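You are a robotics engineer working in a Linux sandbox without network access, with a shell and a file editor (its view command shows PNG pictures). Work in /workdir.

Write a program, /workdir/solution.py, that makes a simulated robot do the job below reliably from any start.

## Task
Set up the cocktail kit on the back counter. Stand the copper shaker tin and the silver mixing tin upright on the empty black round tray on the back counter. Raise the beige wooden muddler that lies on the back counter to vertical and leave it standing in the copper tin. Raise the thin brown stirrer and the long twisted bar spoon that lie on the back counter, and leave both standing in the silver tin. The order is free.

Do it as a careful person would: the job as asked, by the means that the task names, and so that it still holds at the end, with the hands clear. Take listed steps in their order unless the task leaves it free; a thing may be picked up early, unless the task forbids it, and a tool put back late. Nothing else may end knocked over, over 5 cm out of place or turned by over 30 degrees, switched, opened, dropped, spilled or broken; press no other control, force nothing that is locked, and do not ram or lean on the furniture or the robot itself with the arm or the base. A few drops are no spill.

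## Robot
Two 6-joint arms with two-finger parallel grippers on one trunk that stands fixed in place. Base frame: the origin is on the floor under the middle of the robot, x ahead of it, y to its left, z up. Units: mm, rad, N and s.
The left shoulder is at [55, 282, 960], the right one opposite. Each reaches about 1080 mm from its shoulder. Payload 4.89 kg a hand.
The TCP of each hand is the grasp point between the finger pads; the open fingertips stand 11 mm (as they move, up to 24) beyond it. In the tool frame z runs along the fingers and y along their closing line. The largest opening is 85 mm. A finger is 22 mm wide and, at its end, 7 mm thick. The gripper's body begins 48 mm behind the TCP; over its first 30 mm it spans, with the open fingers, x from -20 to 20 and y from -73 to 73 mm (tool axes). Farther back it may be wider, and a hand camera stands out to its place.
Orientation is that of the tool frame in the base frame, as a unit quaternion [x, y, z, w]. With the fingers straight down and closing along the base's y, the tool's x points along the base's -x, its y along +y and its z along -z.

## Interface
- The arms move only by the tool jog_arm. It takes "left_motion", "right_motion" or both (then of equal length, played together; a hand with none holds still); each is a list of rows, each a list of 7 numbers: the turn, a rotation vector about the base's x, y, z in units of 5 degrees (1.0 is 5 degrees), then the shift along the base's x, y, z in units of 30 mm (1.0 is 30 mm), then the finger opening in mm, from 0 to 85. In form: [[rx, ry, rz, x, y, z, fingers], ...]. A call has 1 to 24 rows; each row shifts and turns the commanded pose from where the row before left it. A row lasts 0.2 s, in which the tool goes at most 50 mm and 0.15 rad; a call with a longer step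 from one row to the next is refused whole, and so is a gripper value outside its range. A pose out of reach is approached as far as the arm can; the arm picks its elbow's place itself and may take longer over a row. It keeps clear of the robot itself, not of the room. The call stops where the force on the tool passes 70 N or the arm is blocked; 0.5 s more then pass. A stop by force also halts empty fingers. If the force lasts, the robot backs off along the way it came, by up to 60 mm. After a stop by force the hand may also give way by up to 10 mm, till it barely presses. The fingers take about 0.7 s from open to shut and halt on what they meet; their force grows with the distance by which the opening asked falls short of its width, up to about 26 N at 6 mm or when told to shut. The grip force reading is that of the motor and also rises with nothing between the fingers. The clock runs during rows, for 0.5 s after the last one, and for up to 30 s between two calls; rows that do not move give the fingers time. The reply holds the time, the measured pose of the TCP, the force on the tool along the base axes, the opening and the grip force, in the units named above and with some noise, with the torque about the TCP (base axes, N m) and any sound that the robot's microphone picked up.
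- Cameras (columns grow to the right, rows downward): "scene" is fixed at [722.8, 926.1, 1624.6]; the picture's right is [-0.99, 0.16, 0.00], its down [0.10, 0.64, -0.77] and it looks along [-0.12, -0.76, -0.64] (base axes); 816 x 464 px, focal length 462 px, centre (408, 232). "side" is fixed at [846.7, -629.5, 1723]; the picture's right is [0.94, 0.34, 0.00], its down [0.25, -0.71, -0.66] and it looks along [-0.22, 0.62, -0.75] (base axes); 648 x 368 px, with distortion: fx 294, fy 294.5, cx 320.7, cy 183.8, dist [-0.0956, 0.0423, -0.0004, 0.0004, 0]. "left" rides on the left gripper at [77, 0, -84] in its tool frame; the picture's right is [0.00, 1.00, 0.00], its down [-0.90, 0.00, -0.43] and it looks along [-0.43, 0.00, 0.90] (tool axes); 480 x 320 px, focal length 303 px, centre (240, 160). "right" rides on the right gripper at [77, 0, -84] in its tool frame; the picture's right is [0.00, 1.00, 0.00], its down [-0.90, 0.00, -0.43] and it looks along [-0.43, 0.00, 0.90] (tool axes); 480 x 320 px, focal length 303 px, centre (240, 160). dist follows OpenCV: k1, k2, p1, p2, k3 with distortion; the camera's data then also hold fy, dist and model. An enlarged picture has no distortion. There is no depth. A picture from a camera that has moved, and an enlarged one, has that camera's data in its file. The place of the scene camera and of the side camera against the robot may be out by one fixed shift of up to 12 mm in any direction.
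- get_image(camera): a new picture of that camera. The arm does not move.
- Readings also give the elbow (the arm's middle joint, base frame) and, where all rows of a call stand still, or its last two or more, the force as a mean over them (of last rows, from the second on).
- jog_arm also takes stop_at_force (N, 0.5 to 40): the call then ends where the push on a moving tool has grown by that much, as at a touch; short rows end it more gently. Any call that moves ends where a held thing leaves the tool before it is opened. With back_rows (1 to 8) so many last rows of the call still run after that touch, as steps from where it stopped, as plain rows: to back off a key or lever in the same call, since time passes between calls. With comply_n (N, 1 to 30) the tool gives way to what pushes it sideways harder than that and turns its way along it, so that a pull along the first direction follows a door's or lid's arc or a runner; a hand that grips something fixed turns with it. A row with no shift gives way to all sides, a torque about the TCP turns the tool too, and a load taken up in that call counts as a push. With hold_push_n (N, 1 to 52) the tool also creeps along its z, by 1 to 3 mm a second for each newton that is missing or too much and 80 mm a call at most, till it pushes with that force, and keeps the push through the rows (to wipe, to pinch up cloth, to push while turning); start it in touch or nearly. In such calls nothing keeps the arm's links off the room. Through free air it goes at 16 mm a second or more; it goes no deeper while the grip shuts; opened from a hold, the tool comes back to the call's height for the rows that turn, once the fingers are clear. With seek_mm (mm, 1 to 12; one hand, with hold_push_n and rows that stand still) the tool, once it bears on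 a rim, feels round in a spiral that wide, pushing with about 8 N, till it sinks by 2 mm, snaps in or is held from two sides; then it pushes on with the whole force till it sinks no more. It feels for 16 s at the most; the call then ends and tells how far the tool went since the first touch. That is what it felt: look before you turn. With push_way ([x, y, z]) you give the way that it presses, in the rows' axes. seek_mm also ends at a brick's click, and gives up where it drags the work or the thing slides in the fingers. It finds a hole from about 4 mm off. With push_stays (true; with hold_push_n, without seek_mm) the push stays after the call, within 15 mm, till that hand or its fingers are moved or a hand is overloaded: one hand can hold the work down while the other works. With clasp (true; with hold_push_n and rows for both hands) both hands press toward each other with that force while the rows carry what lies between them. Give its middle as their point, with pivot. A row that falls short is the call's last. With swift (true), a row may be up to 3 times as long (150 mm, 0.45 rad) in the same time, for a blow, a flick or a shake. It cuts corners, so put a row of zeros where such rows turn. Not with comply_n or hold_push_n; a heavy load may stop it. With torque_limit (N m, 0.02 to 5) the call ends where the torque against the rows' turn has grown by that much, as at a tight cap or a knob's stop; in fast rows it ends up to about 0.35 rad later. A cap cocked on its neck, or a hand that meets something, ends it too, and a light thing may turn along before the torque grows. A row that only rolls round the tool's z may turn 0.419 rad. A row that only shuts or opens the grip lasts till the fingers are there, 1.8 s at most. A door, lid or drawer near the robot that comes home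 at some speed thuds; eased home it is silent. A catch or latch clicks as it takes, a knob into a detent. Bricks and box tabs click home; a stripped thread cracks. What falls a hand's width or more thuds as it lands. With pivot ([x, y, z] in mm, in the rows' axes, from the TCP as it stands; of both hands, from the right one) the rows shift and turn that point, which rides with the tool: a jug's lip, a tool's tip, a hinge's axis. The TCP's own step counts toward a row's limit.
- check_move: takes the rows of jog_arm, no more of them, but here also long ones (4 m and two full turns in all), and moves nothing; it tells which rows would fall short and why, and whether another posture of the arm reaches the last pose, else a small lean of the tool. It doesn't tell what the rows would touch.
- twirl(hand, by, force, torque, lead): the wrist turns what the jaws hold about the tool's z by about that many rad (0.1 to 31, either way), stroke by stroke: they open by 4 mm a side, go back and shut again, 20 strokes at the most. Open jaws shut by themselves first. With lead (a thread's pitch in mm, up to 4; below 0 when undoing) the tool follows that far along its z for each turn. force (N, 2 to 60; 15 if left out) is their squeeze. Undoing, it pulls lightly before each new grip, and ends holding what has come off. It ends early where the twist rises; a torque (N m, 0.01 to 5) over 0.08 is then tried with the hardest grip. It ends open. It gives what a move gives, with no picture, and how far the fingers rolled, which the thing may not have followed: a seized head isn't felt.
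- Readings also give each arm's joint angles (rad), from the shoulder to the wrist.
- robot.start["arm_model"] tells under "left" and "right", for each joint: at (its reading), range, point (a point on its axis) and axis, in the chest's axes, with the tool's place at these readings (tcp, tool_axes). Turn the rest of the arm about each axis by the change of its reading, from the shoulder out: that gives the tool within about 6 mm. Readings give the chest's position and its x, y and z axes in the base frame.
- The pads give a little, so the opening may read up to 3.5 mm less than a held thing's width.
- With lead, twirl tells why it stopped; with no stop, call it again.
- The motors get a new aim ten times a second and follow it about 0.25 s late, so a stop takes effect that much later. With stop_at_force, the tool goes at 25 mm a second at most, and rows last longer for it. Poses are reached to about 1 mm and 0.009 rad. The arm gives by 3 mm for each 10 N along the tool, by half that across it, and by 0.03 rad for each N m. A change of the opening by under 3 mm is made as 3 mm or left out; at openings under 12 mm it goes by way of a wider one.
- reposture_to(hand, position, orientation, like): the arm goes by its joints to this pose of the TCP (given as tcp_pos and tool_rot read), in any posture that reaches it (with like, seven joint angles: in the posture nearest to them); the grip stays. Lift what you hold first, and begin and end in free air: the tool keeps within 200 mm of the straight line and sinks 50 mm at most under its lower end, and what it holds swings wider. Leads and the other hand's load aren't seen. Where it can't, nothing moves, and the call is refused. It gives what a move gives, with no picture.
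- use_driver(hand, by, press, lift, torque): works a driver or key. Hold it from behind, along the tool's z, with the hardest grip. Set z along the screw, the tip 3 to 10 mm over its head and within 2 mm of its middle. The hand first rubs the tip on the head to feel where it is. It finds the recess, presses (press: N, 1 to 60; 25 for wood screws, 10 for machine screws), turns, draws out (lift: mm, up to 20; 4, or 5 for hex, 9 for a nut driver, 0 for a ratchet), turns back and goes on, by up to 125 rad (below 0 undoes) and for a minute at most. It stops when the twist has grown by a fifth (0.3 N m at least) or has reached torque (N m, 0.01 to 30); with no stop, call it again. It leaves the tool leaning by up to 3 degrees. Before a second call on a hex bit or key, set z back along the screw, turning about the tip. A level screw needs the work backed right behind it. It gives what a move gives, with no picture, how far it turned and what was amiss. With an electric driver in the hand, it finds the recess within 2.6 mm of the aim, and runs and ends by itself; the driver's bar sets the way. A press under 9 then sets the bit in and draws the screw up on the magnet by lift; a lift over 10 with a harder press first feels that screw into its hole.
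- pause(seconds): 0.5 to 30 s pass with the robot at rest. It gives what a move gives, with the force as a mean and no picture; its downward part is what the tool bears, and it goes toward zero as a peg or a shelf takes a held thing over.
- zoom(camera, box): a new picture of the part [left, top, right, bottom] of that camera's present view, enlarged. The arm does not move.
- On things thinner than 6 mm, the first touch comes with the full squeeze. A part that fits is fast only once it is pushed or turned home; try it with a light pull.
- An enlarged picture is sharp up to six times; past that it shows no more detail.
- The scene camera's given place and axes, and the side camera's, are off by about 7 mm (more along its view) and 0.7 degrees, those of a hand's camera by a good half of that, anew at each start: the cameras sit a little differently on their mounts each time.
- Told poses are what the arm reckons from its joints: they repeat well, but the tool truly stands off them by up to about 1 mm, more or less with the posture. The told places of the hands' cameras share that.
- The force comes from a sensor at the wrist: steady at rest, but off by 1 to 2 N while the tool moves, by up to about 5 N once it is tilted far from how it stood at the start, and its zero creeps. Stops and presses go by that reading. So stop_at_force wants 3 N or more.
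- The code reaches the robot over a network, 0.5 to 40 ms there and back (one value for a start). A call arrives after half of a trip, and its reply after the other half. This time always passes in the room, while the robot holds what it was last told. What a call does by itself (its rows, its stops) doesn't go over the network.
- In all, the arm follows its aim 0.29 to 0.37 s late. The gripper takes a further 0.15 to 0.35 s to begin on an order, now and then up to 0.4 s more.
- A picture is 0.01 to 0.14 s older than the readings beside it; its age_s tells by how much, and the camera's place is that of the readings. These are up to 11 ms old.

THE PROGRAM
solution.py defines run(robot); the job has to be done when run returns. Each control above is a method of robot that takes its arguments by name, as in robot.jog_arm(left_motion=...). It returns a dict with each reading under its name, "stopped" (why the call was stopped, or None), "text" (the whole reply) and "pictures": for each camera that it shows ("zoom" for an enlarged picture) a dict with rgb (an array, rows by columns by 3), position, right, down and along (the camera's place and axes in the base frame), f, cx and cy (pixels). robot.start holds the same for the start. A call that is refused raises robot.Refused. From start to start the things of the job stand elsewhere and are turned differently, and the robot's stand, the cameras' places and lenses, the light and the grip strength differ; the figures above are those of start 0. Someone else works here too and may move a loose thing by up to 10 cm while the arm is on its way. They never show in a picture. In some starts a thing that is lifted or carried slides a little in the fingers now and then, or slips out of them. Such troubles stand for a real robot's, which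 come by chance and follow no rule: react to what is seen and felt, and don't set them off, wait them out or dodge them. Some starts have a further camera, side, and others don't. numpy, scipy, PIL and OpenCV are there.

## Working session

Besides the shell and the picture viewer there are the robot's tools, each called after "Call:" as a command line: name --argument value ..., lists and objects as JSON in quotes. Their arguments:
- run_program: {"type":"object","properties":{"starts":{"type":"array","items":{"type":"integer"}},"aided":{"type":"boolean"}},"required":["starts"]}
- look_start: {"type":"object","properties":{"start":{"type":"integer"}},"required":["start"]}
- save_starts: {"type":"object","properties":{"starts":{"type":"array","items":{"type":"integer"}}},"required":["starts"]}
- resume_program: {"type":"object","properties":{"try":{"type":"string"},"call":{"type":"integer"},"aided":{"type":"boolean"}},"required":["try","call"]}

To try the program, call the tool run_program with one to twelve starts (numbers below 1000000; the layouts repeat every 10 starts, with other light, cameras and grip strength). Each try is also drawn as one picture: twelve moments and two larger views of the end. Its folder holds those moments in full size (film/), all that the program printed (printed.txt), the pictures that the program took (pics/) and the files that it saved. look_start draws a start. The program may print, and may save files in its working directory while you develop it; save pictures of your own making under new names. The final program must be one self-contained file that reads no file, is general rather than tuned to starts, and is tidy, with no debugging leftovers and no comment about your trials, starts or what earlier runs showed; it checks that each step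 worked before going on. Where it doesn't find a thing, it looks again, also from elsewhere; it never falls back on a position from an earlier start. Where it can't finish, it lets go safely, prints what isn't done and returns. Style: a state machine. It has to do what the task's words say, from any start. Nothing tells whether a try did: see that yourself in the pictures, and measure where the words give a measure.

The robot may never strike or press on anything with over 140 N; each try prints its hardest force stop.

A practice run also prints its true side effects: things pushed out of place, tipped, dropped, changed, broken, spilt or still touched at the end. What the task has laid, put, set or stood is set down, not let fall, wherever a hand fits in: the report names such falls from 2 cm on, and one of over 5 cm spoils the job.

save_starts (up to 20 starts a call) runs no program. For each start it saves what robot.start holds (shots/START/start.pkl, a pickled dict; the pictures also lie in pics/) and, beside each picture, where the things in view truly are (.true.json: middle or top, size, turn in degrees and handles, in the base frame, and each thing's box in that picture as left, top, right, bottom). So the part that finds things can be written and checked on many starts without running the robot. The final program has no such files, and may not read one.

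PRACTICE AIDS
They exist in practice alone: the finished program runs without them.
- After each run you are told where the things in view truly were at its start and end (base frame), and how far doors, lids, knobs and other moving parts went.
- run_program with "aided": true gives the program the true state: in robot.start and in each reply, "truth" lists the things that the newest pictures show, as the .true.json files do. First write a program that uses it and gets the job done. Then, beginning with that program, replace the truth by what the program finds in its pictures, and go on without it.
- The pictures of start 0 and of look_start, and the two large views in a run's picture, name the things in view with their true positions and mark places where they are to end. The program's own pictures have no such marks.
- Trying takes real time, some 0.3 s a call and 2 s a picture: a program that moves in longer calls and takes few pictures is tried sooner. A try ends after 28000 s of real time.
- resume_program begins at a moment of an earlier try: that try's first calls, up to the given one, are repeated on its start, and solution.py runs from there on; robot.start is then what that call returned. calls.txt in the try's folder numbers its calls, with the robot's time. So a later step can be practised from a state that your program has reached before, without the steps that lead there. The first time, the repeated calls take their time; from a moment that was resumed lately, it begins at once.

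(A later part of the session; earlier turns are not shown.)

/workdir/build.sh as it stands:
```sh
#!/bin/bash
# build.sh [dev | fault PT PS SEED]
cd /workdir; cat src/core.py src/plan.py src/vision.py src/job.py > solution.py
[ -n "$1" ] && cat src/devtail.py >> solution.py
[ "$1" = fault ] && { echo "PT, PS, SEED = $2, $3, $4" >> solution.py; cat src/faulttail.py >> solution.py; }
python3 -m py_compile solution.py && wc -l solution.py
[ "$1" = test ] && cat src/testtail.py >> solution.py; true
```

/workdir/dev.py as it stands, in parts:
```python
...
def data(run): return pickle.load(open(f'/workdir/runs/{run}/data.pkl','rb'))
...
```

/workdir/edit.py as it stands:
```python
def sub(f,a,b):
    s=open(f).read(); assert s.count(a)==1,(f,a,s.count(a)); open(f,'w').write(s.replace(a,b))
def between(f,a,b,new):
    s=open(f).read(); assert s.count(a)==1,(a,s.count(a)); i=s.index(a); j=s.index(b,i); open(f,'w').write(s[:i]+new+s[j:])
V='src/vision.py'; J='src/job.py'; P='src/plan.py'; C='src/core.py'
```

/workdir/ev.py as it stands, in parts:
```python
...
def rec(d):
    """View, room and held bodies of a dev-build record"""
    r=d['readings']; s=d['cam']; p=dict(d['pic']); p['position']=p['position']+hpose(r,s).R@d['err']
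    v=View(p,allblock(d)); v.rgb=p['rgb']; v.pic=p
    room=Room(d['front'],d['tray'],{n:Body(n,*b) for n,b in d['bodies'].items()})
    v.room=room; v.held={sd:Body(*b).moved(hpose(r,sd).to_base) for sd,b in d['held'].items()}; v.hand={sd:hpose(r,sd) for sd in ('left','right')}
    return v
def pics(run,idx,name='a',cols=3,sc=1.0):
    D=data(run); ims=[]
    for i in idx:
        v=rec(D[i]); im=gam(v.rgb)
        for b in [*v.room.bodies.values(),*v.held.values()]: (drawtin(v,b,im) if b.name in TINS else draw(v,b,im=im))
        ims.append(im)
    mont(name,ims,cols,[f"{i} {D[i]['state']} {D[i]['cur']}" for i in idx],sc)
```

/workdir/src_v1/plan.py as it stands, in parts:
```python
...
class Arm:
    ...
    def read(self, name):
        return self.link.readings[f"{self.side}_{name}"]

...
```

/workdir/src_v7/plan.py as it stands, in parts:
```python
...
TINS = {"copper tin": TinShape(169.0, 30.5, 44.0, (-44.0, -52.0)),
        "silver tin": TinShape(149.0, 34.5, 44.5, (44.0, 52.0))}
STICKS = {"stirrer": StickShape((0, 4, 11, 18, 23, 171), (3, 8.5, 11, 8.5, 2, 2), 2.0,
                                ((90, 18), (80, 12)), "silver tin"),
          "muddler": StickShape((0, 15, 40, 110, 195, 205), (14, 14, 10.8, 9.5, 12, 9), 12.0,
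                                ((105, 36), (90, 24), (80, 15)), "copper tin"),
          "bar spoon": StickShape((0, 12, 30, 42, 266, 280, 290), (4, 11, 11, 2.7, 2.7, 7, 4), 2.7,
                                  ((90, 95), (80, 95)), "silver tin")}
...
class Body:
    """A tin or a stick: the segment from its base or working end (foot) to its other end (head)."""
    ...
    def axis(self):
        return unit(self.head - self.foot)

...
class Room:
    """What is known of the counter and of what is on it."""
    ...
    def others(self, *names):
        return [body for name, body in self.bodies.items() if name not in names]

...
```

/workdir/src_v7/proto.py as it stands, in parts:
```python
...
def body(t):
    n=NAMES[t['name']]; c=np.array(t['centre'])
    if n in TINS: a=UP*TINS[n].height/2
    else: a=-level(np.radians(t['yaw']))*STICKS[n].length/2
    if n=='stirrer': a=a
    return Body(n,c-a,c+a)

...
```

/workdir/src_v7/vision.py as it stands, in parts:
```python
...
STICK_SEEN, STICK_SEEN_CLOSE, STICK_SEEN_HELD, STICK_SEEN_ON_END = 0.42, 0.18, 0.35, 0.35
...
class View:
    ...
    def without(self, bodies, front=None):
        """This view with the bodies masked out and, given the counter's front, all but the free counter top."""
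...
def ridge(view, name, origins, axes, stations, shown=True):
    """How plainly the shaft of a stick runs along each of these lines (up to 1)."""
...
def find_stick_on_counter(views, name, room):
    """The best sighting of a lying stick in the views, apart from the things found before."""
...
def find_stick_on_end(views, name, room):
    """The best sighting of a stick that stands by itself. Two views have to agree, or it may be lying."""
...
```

```bash
cd /workdir && sed -n '151,237p' runs/024_start121/log.txt | grep -v "^  [0-9.]* [lr] .*gap 85" | cut -c1-170; echo ...; sed -n '238,336p' runs/024_start121/log.txt | grep "find_" | cut -c1-120 | tail -22; echo ...; sed -n '519,530p;992,1135p' runs/024_start121/log.txt | grep "find_\|==\|FAIL" | cut -c1-120 | (head -14; echo ..; tail -16)
```

```text
== CARRY ('StandStick', 'stirrer', 'left')
  112.3 l 5  [713.8, 254.8, 968.3] F [-0.3, -0.3, 0.1] gap 3.9   
  117.1 l 19  [643.9, -55.9, 1104.8] F [-0.8, 0.6, -1.6] gap 3.9   
  119.3 l 8  [644.7, -55.4, 1264.3] F [-0.4, 0.8, -2.3] gap 3.9   
  122.1 l 11  [683.6, -292.5, 1263.3] F [-0.9, 0.7, -1.3] gap 3.9   
  pic 24 right
      find_standing_tin 0.58/1.0 sil [677, -290, 905]->[677, -290, 1054] 0.1s
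      find_standing_tin 0.57/1.0 sil [677, -290, 905]->[677, -290, 1054] 0.1s
      find_again sil [677, -290, 905]->[677, -290, 1054]
      find_held_stick 0.69/1.0 sti [662, -280, 1110]->[706, -305, 1273] 0.1s
== SET_DOWN ('StandStick', 'stirrer', 'left')
  123.3 l 1  [683.0, -293.7, 1263.7] F [-0.3, 0.7, -1.6] gap 3.9   
  130.9 l 22 feel [682.6, -293.5, 1090.1] F [-0.6, 0.2, -1.3] gap 3.9   
  136.3 l 24 feel [682.9, -293.7, 1065.2] F [-0.5, 0.6, -1.6] gap 0.0 stopped in row 24 (left hand): the force on the tool changed by as much as was asked; the   
FAILED the stirrer slipped out of the fingers
== RECOVER ('StandStick', 'stirrer', 'left')
  138.7 l 9  [683.2, -293.7, 1155.8] F [-0.7, 0.9, -1.7] gap 0.0   
== SURVEY None
  pic 25 left
  pic 26 right
  pic 27 left
  pic 28 right
      find_tray [ 634.   -352.25]
      find_standing_tin 0.61/1.0 cop [588, -405, 905]->[588, -405, 1074] 0.5s
      find_standing_tin 0.61/1.0 sil [679, -290, 905]->[679, -290, 1054] 0.4s
      find_lying_stick 0.73/1.0 mud [577, 161, 912]->[589, 366, 912] 0.2s
      find_lying_stick 0.04/1.0 mud [487, -334, 912]->[488, -539, 912] 0.2s
      find_lying_stick 0.76/1.0 mud [576, 163, 912]->[587, 368, 912] 0.2s
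      find_lying_stick 0.68/0.8 mud [570, 160, 912]->[585, 364, 912] 0.2s
      find_stick_on_counter 0.76/1.0 mud [576, 163, 912]->[587, 368, 912] 0.8s
      find_lying_stick 0.73/1.0 bar [664, 105, 903]->[661, 395, 903] 0.3s
      find_lying_stick 0.11/0.2 bar [647, 91, 903]->[774, 352, 903] 0.4s
      find_lying_stick 0.75/1.0 bar [663, 104, 903]->[659, 394, 903] 0.5s
      find_lying_stick 0.75/0.9 bar [657, 104, 903]->[654, 394, 903] 0.5s
      find_stick_on_counter 0.75/1.0 bar [663, 104, 903]->[659, 394, 903] 1.7s
      find_lying_stick 0.06/0.1 sti [374, 470, 902]->[518, 378, 902] 0.2s
      find_lying_stick 0.34/0.4 sti [814, -383, 902]->[760, -545, 902] 0.3s
      find_lying_stick 0.03/0.4 sti [715, -211, 902]->[548, -171, 902] 0.2s
      find_lying_stick 0.20/0.4 sti [551, -213, 902]->[437, -341, 902] 0.2s
      find_stick_on_counter 0.00/1.0 None 0.9s
  pic 29 right
  pic 30 left
      find_tray [ 635.5  -353.25]
      find_standing_tin 0.64/1.0 cop [589, -405, 905]->[589, -405, 1074] 0.7s
      find_standing_tin 0.61/1.0 sil [679, -290, 905]->[679, -290, 1054] 0.7s
      find_lying_stick 0.74/1.0 bar [664, 104, 903]->[661, 394, 903] 0.2s
      find_lying_stick 0.11/0.2 bar [647, 91, 903]->[774, 352, 903] 0.2s
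      find_lying_stick 0.74/0.8 bar [663, 104, 903]->[659, 394, 903] 0.2s
      find_lying_stick 0.68/0.6 bar [657, 104, 903]->[654, 394, 903] 0.2s
      find_lying_stick 0.55/1.0 bar [655, 94, 903]->[653, 384, 903] 0.2s
      find_lying_stick 0.42/0.3 bar [662, 106, 903]->[654, 396, 903] 0.2s
      find_stick_on_counter 0.74/1.0 bar [664, 104, 903]->[661, 394, 903] 1.4s
      find_lying_stick 0.73/1.0 sti [594, 366, 902]->[589, 195, 902] 0.2s
      find_lying_stick 0.34/0.4 sti [813, -384, 902]->[759, -546, 902] 0.2s
      find_lying_stick 0.42/1.0 sti [592, 375, 902]->[586, 204, 902] 0.2s
      find_lying_stick 0.07/0.3 sti [527, -235, 902]->[449, -388, 902] 0.2s
      find_lying_stick 0.17/0.5 sti [794, -421, 902]->[827, -253, 902] 0.2s
      find_lying_stick 0.22/0.7 sti [590, -200, 902]->[470, -322, 902] 0.2s
      find_stick_on_counter 0.73/1.0 sti [594, 366, 902]->[589, 195, 902] 1.0s
== CHOOSE None
== APPROACH ('LayAside', 'stirrer', 'left')
  pic 31 left
      find_again sti [585, 371, 902]->[580, 200, 902]
  176.8 l 5  [583.0, 295.7, 964.0] F [0.4, 0.4, 0.4] gap 26.5   
  pic 32 left
      find_again sti [586, 370, 902]->[580, 199, 902]
== GRASP ('LayAside', 'stirrer', 'left')
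  178.7 l 5 feel [583.0, 295.6, 931.0] F [0.2, 0.7, 0.3] gap 26.5   
  180.9 l 9 feel [583.3, 295.6, 923.6] F [-0.1, -0.4, 0.3] gap 26.5 stopped in row 9 (left hand): the force on the tool changed by as much as was asked; the c  
  182.6 l 3  [583.3, 295.6, 923.9] F [0.6, 0.0, 0.4] gap 18.7   
  184.2 l 3  [583.3, 295.6, 924.0] F [-0.2, -0.1, -0.1] gap 18.7   
  185.6 l 3  [583.3, 295.6, 924.0] F [-0.2, -0.2, -0.1] gap 18.7   
  186.8 l 3  [583.3, 295.6, 924.0] F [-0.3, -0.1, 0.0] gap 18.7   
  188.0 l 3  [583.3, 295.6, 924.0] F [-0.3, 0.1, -0.4] gap 18.7   
FAILED the fingers did not get hold of the stirrer
== RECOVER ('LayAside', 'stirrer', 'left')
  189.5 l 3  [583.3, 295.6, 924.0] F [0.0, -0.1, -0.3] gap 26.5   
  191.9 l 9  [582.9, 295.3, 1014.1] F [0.2, 0.0, -0.4] gap 26.5   
...
      find_lying_stick 0.57/1.0 bar [655, 95, 903]->[653, 385, 903] 0.2s
      find_lying_stick 0.45/0.3 bar [660, 102, 903]->[660, 392, 903] 0.2s
      find_lying_stick 0.70/1.0 bar [663, 104, 903]->[658, 394, 903] 0.2s
      find_lying_stick 0.19/0.1 bar [660, 401, 903]->[687, 112, 903] 0.2s
      find_stick_on_counter 0.76/1.0 bar [664, 104, 903]->[661, 394, 903] 1.7s
      find_lying_stick 0.01/0.1 sti [408, 542, 902]->[517, 409, 902] 0.2s
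      find_lying_stick 0.30/0.4 sti [814, -383, 902]->[761, -546, 902] 0.2s
      find_lying_stick 0.05/0.4 sti [713, -209, 902]->[547, -167, 902] 0.2s
      find_lying_stick 0.19/0.5 sti [562, -211, 902]->[442, -333, 902] 0.2s
      find_lying_stick 0.13/0.5 sti [794, -418, 902]->[827, -250, 902] 0.2s
      find_lying_stick 0.14/0.5 sti [565, -221, 902]->[451, -348, 902] 0.2s
      find_lying_stick 0.00/0.0 sti [469, 251, 902]->[568, 390, 902] 0.2s
      find_lying_stick 0.00/0.3 sti [823, 940, 902]->[828, 769, 902] 0.2s
      find_stick_on_counter 0.00/1.0 None 1.3s
      find_stick_in_tin 0.00/1.0 sti [650, -320, 908]->[724, -289, 1059] 0.1s
      find_stick_in_tin 0.63/1.0 sti [661, -263, 908]->[720, -317, 1059] 0.1s
      find_stick_in_tin 0.00/1.0 sti [650, -320, 908]->[724, -289, 1059] 0.1s
      find_stick_in_tin 0.67/1.0 sti [670, -293, 908]->[727, -311, 1068] 0.1s
      find_stick_in_tin 0.77/1.0 sti [660, -287, 908]->[722, -309, 1066] 0.1s
      find_stick_in_tin 0.29/1.0 sti [656, -264, 908]->[713, -257, 1069] 0.1s
      find_stick_in_tin 0.00/1.0 sti [650, -320, 908]->[724, -289, 1059] 0.1s
      find_stick_in_tin 0.00/1.0 sti [650, -320, 908]->[724, -289, 1059] 0.1s
...
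== CHECK ('StandStick', 'muddler', 'left')
      find_standing_tin 0.55/1.0 cop [586, -402, 905]->[586, -402, 1074] 0.1s
      find_standing_tin 0.49/1.0 cop [586, -404, 905]->[586, -404, 1074] 0.1s
      find_again cop [586, -402, 905]->[586, -402, 1074]
      find_stick_in_tin 0.59/1.0 mud [582, -433, 908]->[587, -362, 1100] 0.2s
== CHOOSE None
== APPROACH ('StandStick', 'bar spoon', 'left')
FAILED the right arm has no room at [ 651. -456. 1308.]
== RECOVER ('StandStick', 'bar spoon', 'left')
== SURVEY None
      find_tray [ 634.   -352.75]
      find_standing_tin 0.58/1.0 cop [589, -405, 905]->[589, -405, 1074] 0.5s
      find_standing_tin 0.60/1.0 sil [679, -290, 905]->[679, -290, 1054] 0.5s
      find_lying_stick 0.00/0.9 mud [819, 715, 912]->[959, 866, 912] 0.2s
..
ti [580, -194, 902]->[460, -315, 902] 0.2s
      find_lying_stick 0.14/0.6 sti [795, -424, 902]->[821, -255, 902] 0.2s
      find_lying_stick 0.14/0.7 sti [583, -202, 902]->[470, -330, 902] 0.2s
      find_lying_stick 0.09/0.1 sti [974, 480, 902]->[806, 447, 902] 0.2s
      find_lying_stick 0.00/0.0 sti [512, 369, 902]->[544, 537, 902] 0.2s
      find_stick_on_counter 0.14/0.7 sti [583, -202, 902]->[470, -330, 902] 1.4s
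      find_stick_in_tin 0.00/1.0 sti [649, -320, 908]->[724, -289, 1059] 0.1s
      find_stick_in_tin 0.35/1.0 sti [650, -278, 908]->[707, -316, 1065] 0.1s
      find_stick_in_tin 0.00/1.0 sti [649, -320, 908]->[724, -289, 1059] 0.1s
      find_stick_in_tin 0.57/1.0 sti [664, -296, 908]->[720, -318, 1068] 0.1s
      find_stick_in_tin 0.77/1.0 sti [660, -292, 908]->[723, -314, 1066] 0.1s
      find_stick_in_tin 0.28/1.0 sti [660, -282, 908]->[715, -259, 1068] 0.1s
      find_stick_in_tin 0.00/1.0 sti [649, -320, 908]->[724, -289, 1059] 0.1s
      find_stick_in_tin 0.00/1.0 sti [649, -320, 908]->[724, -289, 1059] 0.1s
== CHOOSE None
== FINISH None
```

```bash
cd /workdir && grep -n "^def \|^class " src/vision.py && sed -n '/^def find_stick_on_end/,$p' src/vision.py
```

```text
11:def blur(image, sigma):
15:class View:
103:class Sighting:
109:def grid(*ranges):
113:def peaks(candidates, scores, apart, count):
122:def climb(score, start, steps, rounds):
141:def camera_error(view, hand, gap):
159:def mean_support(views, curves, spread):
165:def find_front(views):
173:def find_tray(views, room):
192:def tin_support(views, shape, feet, axes, spread, pieces=48):
221:def best_tin(views, name, placing, candidates, steps, doubt=lambda p: 0):
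247:def find_standing_tin(views, name, room, places):
254:def find_fallen_tin(views, name, places, yaws):
271:def find_tin(views, name, room):
287:def find_again(view, body, room):
308:def find_held_tin(view, tin, hand):
325:def ridge(view, name, origins, axes, stations, shown=True):
339:def silhouette(view, name, strip):
356:def trace(view, stick, slack, either_way=False):
385:def find_lying_stick(view, name, room, places):
411:def find_stick_on_counter(views, name, room):
421:def find_stick_on_end(views, name, room):
436:def find_held_stick(view, stick, hand):
461:def find_stick_in_tin(view, name, tin):
488:def find_stick(views, name, room, tin=None):
def find_stick_on_end(views, name, room):
    """The best sighting of a stick that stands by itself. Two views have to agree, or it may be lying."""
    stations = np.arange(15, STICKS[name].length - 5, 12)
    views = [view.without(room.others(name)) for view in views]

    def score(p):
        feet, axes = np.c_[p, room.floor(p)], np.tile(UP, (len(p), 1))
        return np.sort([ridge(view, name, feet, axes, stations) for view in views], axis=0)[-2:].prod(0)

    places = room.places(5)
    place, plain = climb(score, places[score(places).argmax()], (2, 2), 3)
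    foot = np.r_[place, room.floor(place[None])]
    return Sighting(Body(name, foot, foot + STICKS[name].length * UP), plain)


def find_held_stick(view, stick, hand):
    """Where a stick that was gripped at this place has got to; it can swing between the pads."""
    shape, hinge = STICKS[stick.name], hand.R[:, 1]
    reach = float((hand.p - stick.foot) @ stick.axis)
    stations = -np.arange(25, reach - 15, 4)
    widths = np.interp(reach + stations, shape.stations, shape.widths)[:, None]

    def lines(swings):
        axes = Rotation.from_rotvec(swings[:, :1] * hinge).apply(stick.axis)
        return stick.foot + stick.axis * reach + swings[:, 1:] * np.cross(hinge, axes), axes

    def score(swings):
        pinches, axes = lines(swings)
        shaft = pinches[:, None] + stations[:, None] * axes[:, None]
        across = unit(np.cross(axes, pinches - view.eye))[:, None]
        support, clear = np.sum([view.support(shaft + way * widths * across, 0) for way in (-1, 1)], axis=(0, -1))
        return ((ridge(view, stick.name, pinches, axes, stations) + support / (clear + len(stations) / 2)) / 2
                - 0.15 * np.abs(swings[:, 0]))

    swings = grid((-0.9, 0.9, 0.012), (-14, 14.5))
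    swing, plain = climb(score, swings[score(swings).argmax()], (0.005, 0.5), 2)
    (pinch,), (axis,) = lines(swing[None])
    return Sighting(Body(stick.name, pinch - axis * reach, pinch + axis * (shape.length - reach)), plain)


def find_stick_in_tin(view, name, tin):
    """The best sighting of a stick that stands in the tin, seen over its rim and through its mouth."""
    shape, vessel = STICKS[name], TINS[tin.name]
    stations = np.arange(shape.length - 135, shape.length - 4, 3.0)

    def lines(p):
        feet = tin.foot + np.c_[p[:, :2], np.full(len(p), TIN_FLOOR)]
        return feet, unit(tin.head + np.c_[p[:, 2:], np.zeros(len(p))] - feet)

    def score(p):
        feet, axes = lines(p)
        points = feet[:, None] + stations[:, None] * axes[:, None]
        under = (tin.head[2] - points[..., 2:]) / (view.eye[2] - points[..., 2:])
        through = np.linalg.norm((points + under * (view.eye - points) - tin.head)[..., :2], axis=-1)
        shown = (under[..., 0] < 0) | (through < vessel.mouth - 5)
        inside = (np.hypot(*p[:, :2].T) < vessel.foot + 2) & (np.hypot(*p[:, 2:].T) < vessel.mouth + 2)
        return ridge(view, name, feet, axes, stations, shown) * inside

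    feet = grid((-30, 31, 6), (-30, 31, 6))
    tops = np.vstack([(vessel.mouth - shape.radius) * CIRCLE[:, :2], grid((-24, 25, 12), (-24, 25, 12))])
    leans = np.c_[np.repeat(feet, len(tops), axis=0), np.tile(tops, (len(feet), 1))]
    lean, plain = max((climb(score, start, (2, 2, 1.5, 1.5), 2) for start in peaks(leans, score(leans), 15, 4)),
                      key=lambda fit: fit[1])
    (foot,), (axis,) = lines(lean[None])
    return Sighting(Body(name, foot, foot + axis * shape.length), plain)


def find_stick(views, name, room, tin=None):
    """The stick on the counter or, if it is seen better there, in the tin; None if it isn't seen."""
    if not STICKS[name].thin and (on_end := find_stick_on_end(views, name, room)).score > STICK_SEEN_ON_END:
        return on_end.body
    lying = find_stick_on_counter(views, name, room)
    margins = [(lying.score - STICK_SEEN, lying.body)]
    if tin is not None:
        standing = [find_stick_in_tin(view, name, tin) for view in views]
        margins += [(sighting.score - STICK_SEEN_STANDING[name], sighting.body) for sighting in standing]
    margin, stick = max(margins, key=lambda pair: pair[0])
    return stick if margin > 0 else None
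```

```bash
cd /workdir && cat > t45.py <<'E'
from ev import *
D=data('024_start121')
print({n:(np.round(b[0]),np.round(b[1])) for n,b in D[31]['bodies'].items()})
pics('024_start121',[25,26,27,28,29,30])
E
python3 t45.py
```

```text
{'copper tin': (array([ 589., -405.,  905.]), array([ 589., -405., 1074.])), 'silver tin': (array([ 679., -290.,  905.]), array([ 679., -290., 1054.])), 'muddler': (array([569., 187., 900.]), array([ 569.,  187., 1105.])), 'bar spoon': (array([664., 104., 903.]), array([661., 394., 903.])), 'stirrer': (array([594., 366., 902.]), array([589., 195., 902.]))}
```

View /workdir/v/a.png

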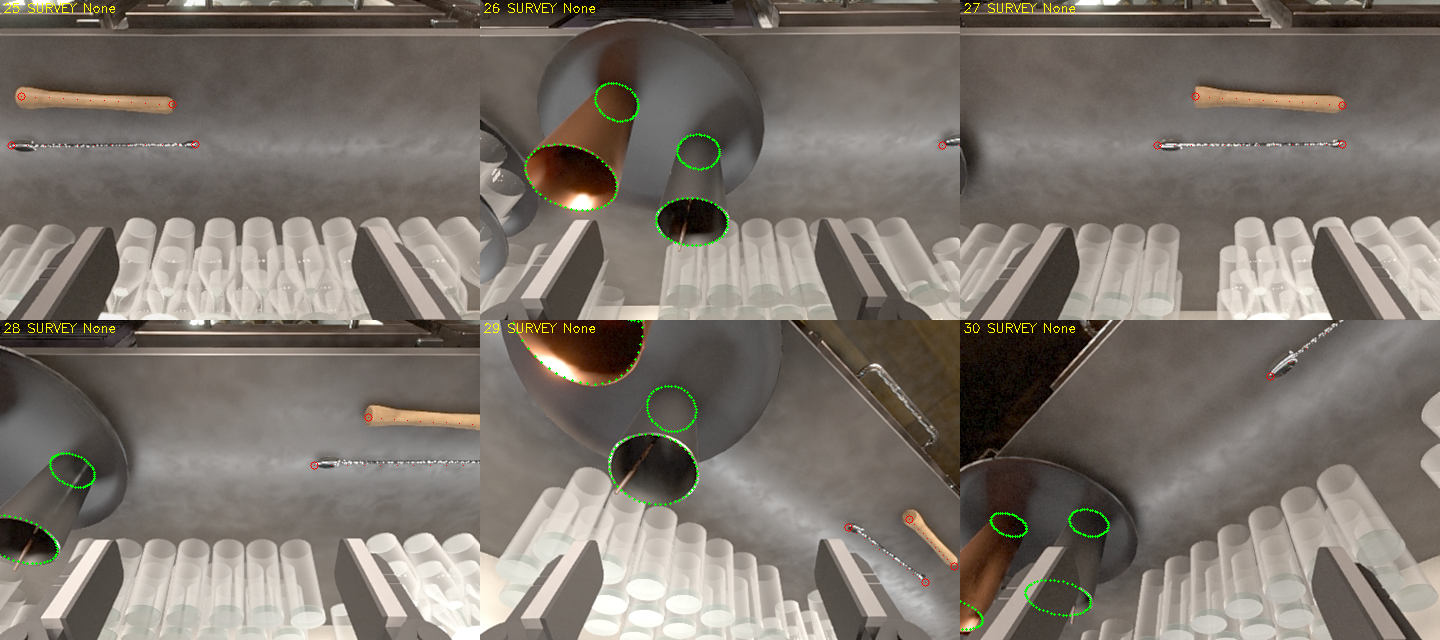

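```bash
cd /workdir && sed -n '1,12p;103,108p;287,306p;325,420p' src/vision.py
```

```text
# ---------------------------------------------------------------- pictures

# The scores from which a thing counts as seen.
TRAY_SEEN, TIN_SEEN, TIN_SEEN_PLAINLY, TIN_SEEN_CLOSE = 0.3, 0.3, 0.4, 0.24
STICK_SEEN, STICK_SEEN_CLOSE, STICK_SEEN_HELD, STICK_SEEN_ON_END = 0.42, 0.18, 0.35, 0.35
STICK_SEEN_STANDING = {"stirrer": 0.33, "muddler": 0.46, "bar spoon": 0.58}


def blur(image, sigma):
    return cv2.GaussianBlur(image, (0, 0), sigma)
class Sighting:
    body: Body
    score: float
    seen: float = 1.0    # the part of it that was in view


def find_again(view, body, room):
    """A tin or a lying stick, at or near the place where it was last seen."""
    name = body.name
    whole, view = view, view.without(room.others(name), room.front if name in STICKS and STICKS[name].thin else None)
    if name in STICKS:
        least, sighting = STICK_SEEN_CLOSE, trace(view, body, 30)
        if sighting.score < least:    # a stick that is propped up shows beside its place
            across = unit(np.cross(UP, body.axis))
            sightings = [trace(view, body.moved(lambda p: p + aside * across), 30) for aside in (-24, -12, 12, 24)]
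            least, sighting = STICK_SEEN, max(sightings, key=lambda sighting: sighting.score)
    elif body.standing:
        sightings = [find_standing_tin([one], name, room, room.places(5, body.middle, 130)) for one in (whole, view)]
        least, sighting = TIN_SEEN, max(sightings, key=lambda sighting: sighting.score)
    else:
        least, sighting = TIN_SEEN_CLOSE, find_fallen_tin([view], name, room.places(5, body.middle, 20),
                                                          azimuth(body.axis) + np.linspace(-0.2, 0.2, 5))
    if sighting.score < least:
        raise Failed(f"the {name} is not seen where it should be")
    return sighting.body

def ridge(view, name, origins, axes, stations, shown=True):
    """How plainly the shaft of a stick runs along each of these lines (up to 1)."""
    points = origins[:, None] + stations[:, None] * axes[:, None]
    across = np.cross(axes, unit(origins + stations.mean() * axes - view.eye))
    broadside, across = np.linalg.norm(across, axis=1), unit(across)[:, None]
    image, fuzz = view.mark(name, view.pixel_size(origins + stations.mean() * axes))
    core, beside = 0.5 * STICKS[name].radius, 1.2 * STICKS[name].radius + 3.5 * fuzz
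    mark, clear = np.moveaxis([view.sample(image, points + offset * across)
                               for offset in (-core, core, -beside, beside)], -1, 0)
    clear = (clear.min(0) > 0.99) & shown
    plain = np.tanh(1.5 * np.maximum(mark[:2].mean(0) - mark[2:].max(0), 0))
    return (plain * clear).sum(1) / (clear.sum(1) + 0.1 * len(stations) / (broadside ** 2 + 1e-6))


def silhouette(view, name, strip):
    """For a strip of points along a stick: how surely each shows the stick (0 to 1), and if it is in view."""
    mark, clear = np.moveaxis(view.sample(view.mark(name, view.pixel_size(strip))[0], strip), -1, 0)
    flanks = clear > 0.99
    flanks[:, 7:-7] = False
    clear = (clear > 0.99) & (flanks.sum(1, keepdims=True) >= 4)

    def against_flanks(values):
        return (values - np.ma.median(np.ma.array(values, mask=~flanks), axis=1).filled(0)[:, None]) * clear

    mark = against_flanks(mark)
    presence = 2 * mark / max(0.5, np.percentile(mark[:, 20:-20].max(1), 80)) - 0.5
    if name == "bar spoon":
        presence = np.maximum(presence, np.abs(against_flanks(view.sample(view.light, strip))) / 0.2 - 0.7)
    return np.clip(presence, 0, 1), clear


def trace(view, stick, slack, either_way=False):
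    """Fits the silhouette of a lying stick near its supposed place, up to slack along it."""
    name, shape = stick.name, STICKS[stick.name]
    s, t = np.arange(-slack, shape.length + slack + 1.0), np.arange(-24.0, 25.0)
    widths = np.maximum(np.interp(np.arange(shape.length + 1), shape.stations, shape.widths),
                        min(shape.widths) + 0.4 * view.pixel_size(stick.middle))
    template = np.clip(widths[:, None] + 0.5 - np.abs(t[6:-6]), 0, 1).astype(np.float32)
    for _ in range(2):
        axis, step = stick.axis, unit(np.cross(UP, stick.axis))
        if not shape.thin:
            step = step / abs(step @ unit(np.cross(axis, stick.middle - view.eye)))
        presence, clear = silhouette(view, name, stick.foot + s[:, None, None] * axis + t[:, None] * step)
        gain = ((presence - 0.5) * clear).astype(np.float32)
        fits = np.array([cv2.matchTemplate(gain, way.copy(), cv2.TM_CCORR)
                         for way in (template, template[::-1])[:1 + either_way]])
        fits -= 0.1 * np.abs(s[:fits.shape[1], None])
        flipped, first, shift = np.unravel_index(fits.argmax(), fits.shape)
        rows, placed = slice(first, first + len(template)), np.zeros_like(gain)
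        placed[rows, shift:shift + template.shape[1]] = template[::-1] if flipped else template
        weight = presence * ndimage.maximum_filter1d(placed, 9, axis=1)
        mass = weight.sum(1)
        lean, offset = np.polyfit(s, weight @ t / np.maximum(mass, 1e-6), 1, w=np.minimum(mass, 3) + 1e-3)
        ends = [stick.foot + at * axis + (offset + lean * at) * step for at in s[rows][[0, -1]]]
        stick = Body(name, *(ends[::-1] if flipped else ends))
    filled = 2 * max(float(fits.max()), 0) / ((placed * clear).sum() + 1)
    plain = ridge(view, name, stick.foot[None], stick.axis[None], np.arange(25, shape.length - 5, 4))[0]
    return Sighting(stick, float(filled * plain), float(clear[rows, 18 + shift].mean()))


def find_lying_stick(view, name, room, places):
    """The best sighting of a stick that lies across one of these places."""
    shape = STICKS[name]
    spots = np.c_[places, room.floor(places) + shape.radius]
    pixel = view.pixel_size(spots)
    mark, clear = np.moveaxis(view.mark(name, pixel)[0], -1, 0)
    strength = view.sample((mark - ndimage.grey_opening(mark, int(8 * shape.radius / pixel) + 5)) * clear, spots)
    spots = spots[np.argsort(-strength)[:1000 if shape.thin else 3000]][::1 if shape.thin else 3]
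    yaws = np.arange(0, math.pi, math.pi / 36)
    lines = np.c_[np.repeat(spots, len(yaws), axis=0), np.tile(yaws, len(spots))]

    def score(p, reach):
        return ridge(view, name, p[:, :3], np.c_[np.cos(p[:, 3]), np.sin(p[:, 3]), np.zeros(len(p))],
                     np.linspace(-reach, reach, 9))

    found = []
    for line in peaks(lines, score(lines, 32), (60, 60, 60, 0.3), 4):
        line, _ = climb(lambda p: score(np.c_[p[:, :2], np.full(len(p), line[2]), p[:, 2]], 50), line[[0, 1, 3]],
                        (1, 1, 0.02), 2)
        middle = np.r_[line[:2], room.floor(line[None, :2]) + shape.radius]
        half = level(line[2]) * shape.length / 2
        rough = trace(view, Body(name, middle - half, middle + half), int(shape.length / 2), either_way=True)
        found.append(trace(view, rough.body, 30, either_way=True))
    return max(found, key=lambda sighting: sighting.score * min(sighting.seen, 0.8))


def find_stick_on_counter(views, name, room):
    """The best sighting of a lying stick in the views, apart from the things found before."""
    front = room.front if STICKS[name].thin else None
    sightings = [find_lying_stick(view.without(room.others(name), front), name, room, room.places(2.5, view.eye, 520))
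                 for view in views]
    sightings = [sighting for sighting in sightings
                 if sighting.seen > 0.55 and sighting.body.middle[0] > room.front + 8]
    return max(sightings, key=lambda sighting: sighting.score * sighting.seen ** 2, default=Sighting(None, 0.0))
```

```bash
cd /workdir && grep -l "APPROACH ('MoveUpright" runs/*/log.txt | sed 's#runs/##;s#/log.txt##' | tr '\n' ' '; echo; cat > t46.py <<'E'
from ev import *
def surveys(D):
    out=[];cur=[]
    for i,d in enumerate(D):
        if d['state']=='SURVEY': cur.append(i)
        elif cur: out.append(cur); cur=[]
    if cur: out.append(cur)
    return out
st=np.arange(15,200,12)
for run in sys.argv[1:]:
    D=data(run)
    for S in surveys(D):
        nxt=D[min(S[-1]+1,len(D)-1)]
        for n in (4,6,8):
            if len(S)<n: continue
            V=[rec(D[i]) for i in S[:n]]
            room=Room(nxt['front'],nxt['tray'],{k:Body(k,*b) for k,b in nxt['bodies'].items() if k in TINS})
            if room.tray is None: continue
            e=find_stick_on_end(V,'muddler',room)
            if e.score<0.15: continue
            l=find_stick_on_counter(V,'muddler',room)
            W=[v.without(room.others('muddler')) for v in V]
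            r=lambda b: np.round([ridge(v,'muddler',b.foot[None],b.axis[None],st)[0] for v in W],2) if b is not None else None
            m=nxt['bodies'].get('muddler')
            print(run[1:],S[0],n,'end %.2f'%e.score,e.body.foot[:2],r(e.body),'| lying %.2f'%l.score,r(l.body),'| took',None if m is None else ('END' if Body('m',*m).standing else 'lie'),flush=True)
E
(timeout 500 python3 t46.py 024_start121 023_start206 > /tmp/a.txt 2>&1 & timeout 500 python3 t46.py 022_start105 016_start45 016_start51 > /tmp/b.txt 2>&1; wait); cat /tmp/a.txt /tmp/b.txt
```

```text
017_start19 017_start20 017_start22 017_start28 017_start37 017_start45 017_start51 019_start72 021_start100 021_start103 022_start98 023_start206 024_start116 
24_start121 25 6 end 0.38 [569.   186.75] [0.5  0.   0.   0.11 0.76 0.  ] | lying 0.76 [0.89 0.   0.9  0.83 0.7  0.  ] | took END
24_start121 33 6 end 0.33 [570.   188.25] [0.44 0.   0.   0.08 0.76 0.  ] | lying 0.75 [0.89 0.   0.9  0.83 0.72 0.  ] | took lie
24_start121 33 8 end 0.33 [570.   188.25] [0.44 0.   0.   0.08 0.76 0.   0.21 0.  ] | lying 0.76 [0.89 0.   0.9  0.82 0.71 0.   0.9  0.  ] | took lie
24_start121 43 6 end 0.18 [ 845.   -244.25] [0.   0.02 0.39 0.   0.15 0.46] | lying 0.75 [0.89 0.   0.9  0.85 0.75 0.  ] | took lie
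24_start121 78 6 end 0.18 [ 844.5 -243. ] [0.   0.03 0.39 0.   0.12 0.45] | lying 0.00 [0.06 0.   0.   0.   0.   0.  ] | took END
24_start121 78 8 end 0.18 [ 844.5 -243. ] [0.   0.03 0.39 0.   0.12 0.45 0.   0.  ] | lying 0.01 [0.05 0.   0.   0.   0.   0.   0.16 0.03] | took END
23_start206 40 4 end 0.60 [700.5   20.25] [0.   0.61 0.75 0.8 ] | lying 0.76 [0.01 0.05 0.09 0.82] | took lie
23_start206 40 6 end 0.60 [700.5   20.25] [0.   0.61 0.75 0.8  0.   0.72] | lying 0.76 [0.01 0.05 0.09 0.82 0.   0.09] | took lie
23_start206 40 8 end 0.64 [708.5   21.75] [0.   0.   0.62 0.8  0.   0.51 0.65 0.8 ] | lying 0.76 [0.01 0.05 0.09 0.82 0.   0.09 0.1  0.75] | took lie
23_start206 66 4 end 0.22 [580.5 169. ] [0.34 0.   0.   0.67] | lying 0.79 [0.89 0.   0.88 0.84] | took lie
22_start105 34 4 end 0.25 [779.   121.75] [0.03 0.44 0.09 0.57] | lying 0.72 [0.84 0.65 0.88 0.83] | took lie
16_start45 31 4 end 0.68 [709.5 -12.5] [0.   0.83 0.78 0.81] | lying 0.82 [0.   0.07 0.08 0.84] | took lie
16_start45 31 6 end 0.68 [709.5 -12.5] [0.   0.83 0.78 0.81 0.68 0.76] | lying 0.82 [0.   0.07 0.08 0.84 0.05 0.07] | took lie
16_start45 31 8 end 0.68 [709.5 -12.5] [0.   0.83 0.78 0.81 0.68 0.76 0.   0.  ] | lying 0.82 [0.   0.07 0.08 0.84 0.05 0.07 0.01 0.  ] | took lie
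16_start51 49 4 end 0.68 [649. -58.] [0.   0.81 0.84 0.8 ] | lying 0.79 [0.   0.07 0.11 0.83] | took lie
```

```bash
cd /workdir && cat > /tmp/e.py <<'E'
import sys; sys.path.insert(0,'/workdir')
from edit import *
sub(V,'''def find_stick(views, name, room, tin=None):
    """The stick on the counter or, if it is seen better there, in the tin; None if it isn't seen."""
    if not STICKS[name].thin and (on_end := find_stick_on_end(views, name, room)).score > STICK_SEEN_ON_END:
        return on_end.body
    lying = find_stick_on_counter(views, name, room)
''','''def agreement(views, stick):
    """How plainly all the views together show the stick at this place."""
    stations = np.arange(15, STICKS[stick.name].length - 5, 12)
    return sum(ridge(view, stick.name, stick.foot[None], stick.axis[None], stations)[0] for view in views)


def find_stick(views, name, room, tin=None):
    """The stick on the counter or, if it is seen better there, in the tin; None if it isn't seen."""
    lying = find_stick_on_counter(views, name, room)
    if not STICKS[name].thin and (on_end := find_stick_on_end(views, name, room)).score > STICK_SEEN_ON_END:
        if lying.body is None or agreement(views, on_end.body) > agreement(views, lying.body):
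            return on_end.body
''')
E
python3 /tmp/e.py && cat > t47.py <<'E'
from ev import *
import re
for run in sys.argv[1:]:
    D=data(run); L=open(f'runs/{run}/log.txt').read().split('\n'); S=[]; cur=None
    for l in L:
        if l.startswith('== SURVEY'): cur=[]; S.append([cur,None])
        elif l.startswith('== APPROACH') and S and S[-1][1] is None: S[-1][1]=l.split("'")[1]+' '+l.split("'")[3]; cur=None
        elif cur is not None and l.startswith('  pic'): cur.append(int(l.split()[1]))
    for idx,nx in S:
        if not(nx and nx.startswith('MoveUp') or run=='024_start121' and idx[0] in(25,33)): continue
        V=[rec(D[i]) for i in idx]; d=D[idx[0]]
        room=Room(d['front'],d['tray'],{k:Body(k,*b) for k,b in d['bodies'].items() if k in TINS})
        e=find_stick_on_end(V,'muddler',room); l=find_stick_on_counter(V,'muddler',room)
        print(run,idx[0],len(idx),nx,'end %.2f agree %.2f'%(e.score,agreement(V,e.body)),'lying %.2f agree %.2f'%(l.score,agreement(V,l.body) if l.body else 0),'->','END' if find_stick(V,'muddler',room).standing else 'lying',flush=True)
E
(timeout 560 python3 t47.py 024_start121 023_start206 024_start116 019_start72 > /tmp/a.txt 2>&1 & timeout 560 python3 t47.py 021_start100 021_start103 022_start98 017_start19 017_start20 017_start37 > /tmp/b.txt 2>&1; wait); cat /tmp/a.txt /tmp/b.txt
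```

```text
024_start121 25 6 LayAside stirrer end 0.38 agree 1.36 lying 0.76 agree 3.32 -> lying
024_start121 33 8 StandStick muddler end 0.33 agree 1.49 lying 0.76 agree 4.22 -> lying
023_start206 40 4 MoveUpright muddler end 0.61 agree 2.28 lying 0.76 agree 0.98 -> END
023_start206 44 4 MoveUpright muddler end 0.62 agree 2.27 lying 0.76 agree 0.94 -> END
024_start116 29 4 MoveUpright muddler end 0.66 agree 1.66 lying 0.82 agree 0.98 -> END
019_start72 24 4 MoveUpright muddler end 0.67 agree 2.03 lying 0.80 agree 0.89 -> END
021_start100 29 4 MoveUpright muddler end 0.63 agree 1.79 lying 0.78 agree 0.84 -> END
021_start103 58 4 MoveUpright muddler end 0.65 agree 2.38 lying 0.83 agree 1.05 -> END
022_start98 28 4 MoveUpright muddler end 0.67 agree 2.40 lying 0.82 agree 1.03 -> END
017_start19 55 4 MoveUpright muddler end 0.63 agree 2.34 lying 0.82 agree 1.00 -> END
017_start20 25 4 MoveUpright muddler end 0.64 agree 1.60 lying 0.81 agree 0.91 -> END
017_start37 24 4 MoveUpright muddler end 0.63 agree 2.17 lying 0.83 agree 0.95 -> END
017_start37 28 4 MoveUpright muddler end 0.65 agree 2.06 lying 0.81 agree 0.97 -> END
```

```bash
cd /workdir && ./build.sh dev && python3 mock2.py 1 6 | tail -4
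```

```text
1828 solution.py
The cocktail kit is set up.
   start 1: clock 205 calls 91 pics 36 worst 3 real 7 cop@0 sil@0 sti@3 mud@6 bar@0
The cocktail kit is set up.
   start 6: clock 198 calls 91 pics 36 worst 3 real 8 cop@-0 sil@-0 sti@8 mud@4 bar@0
```

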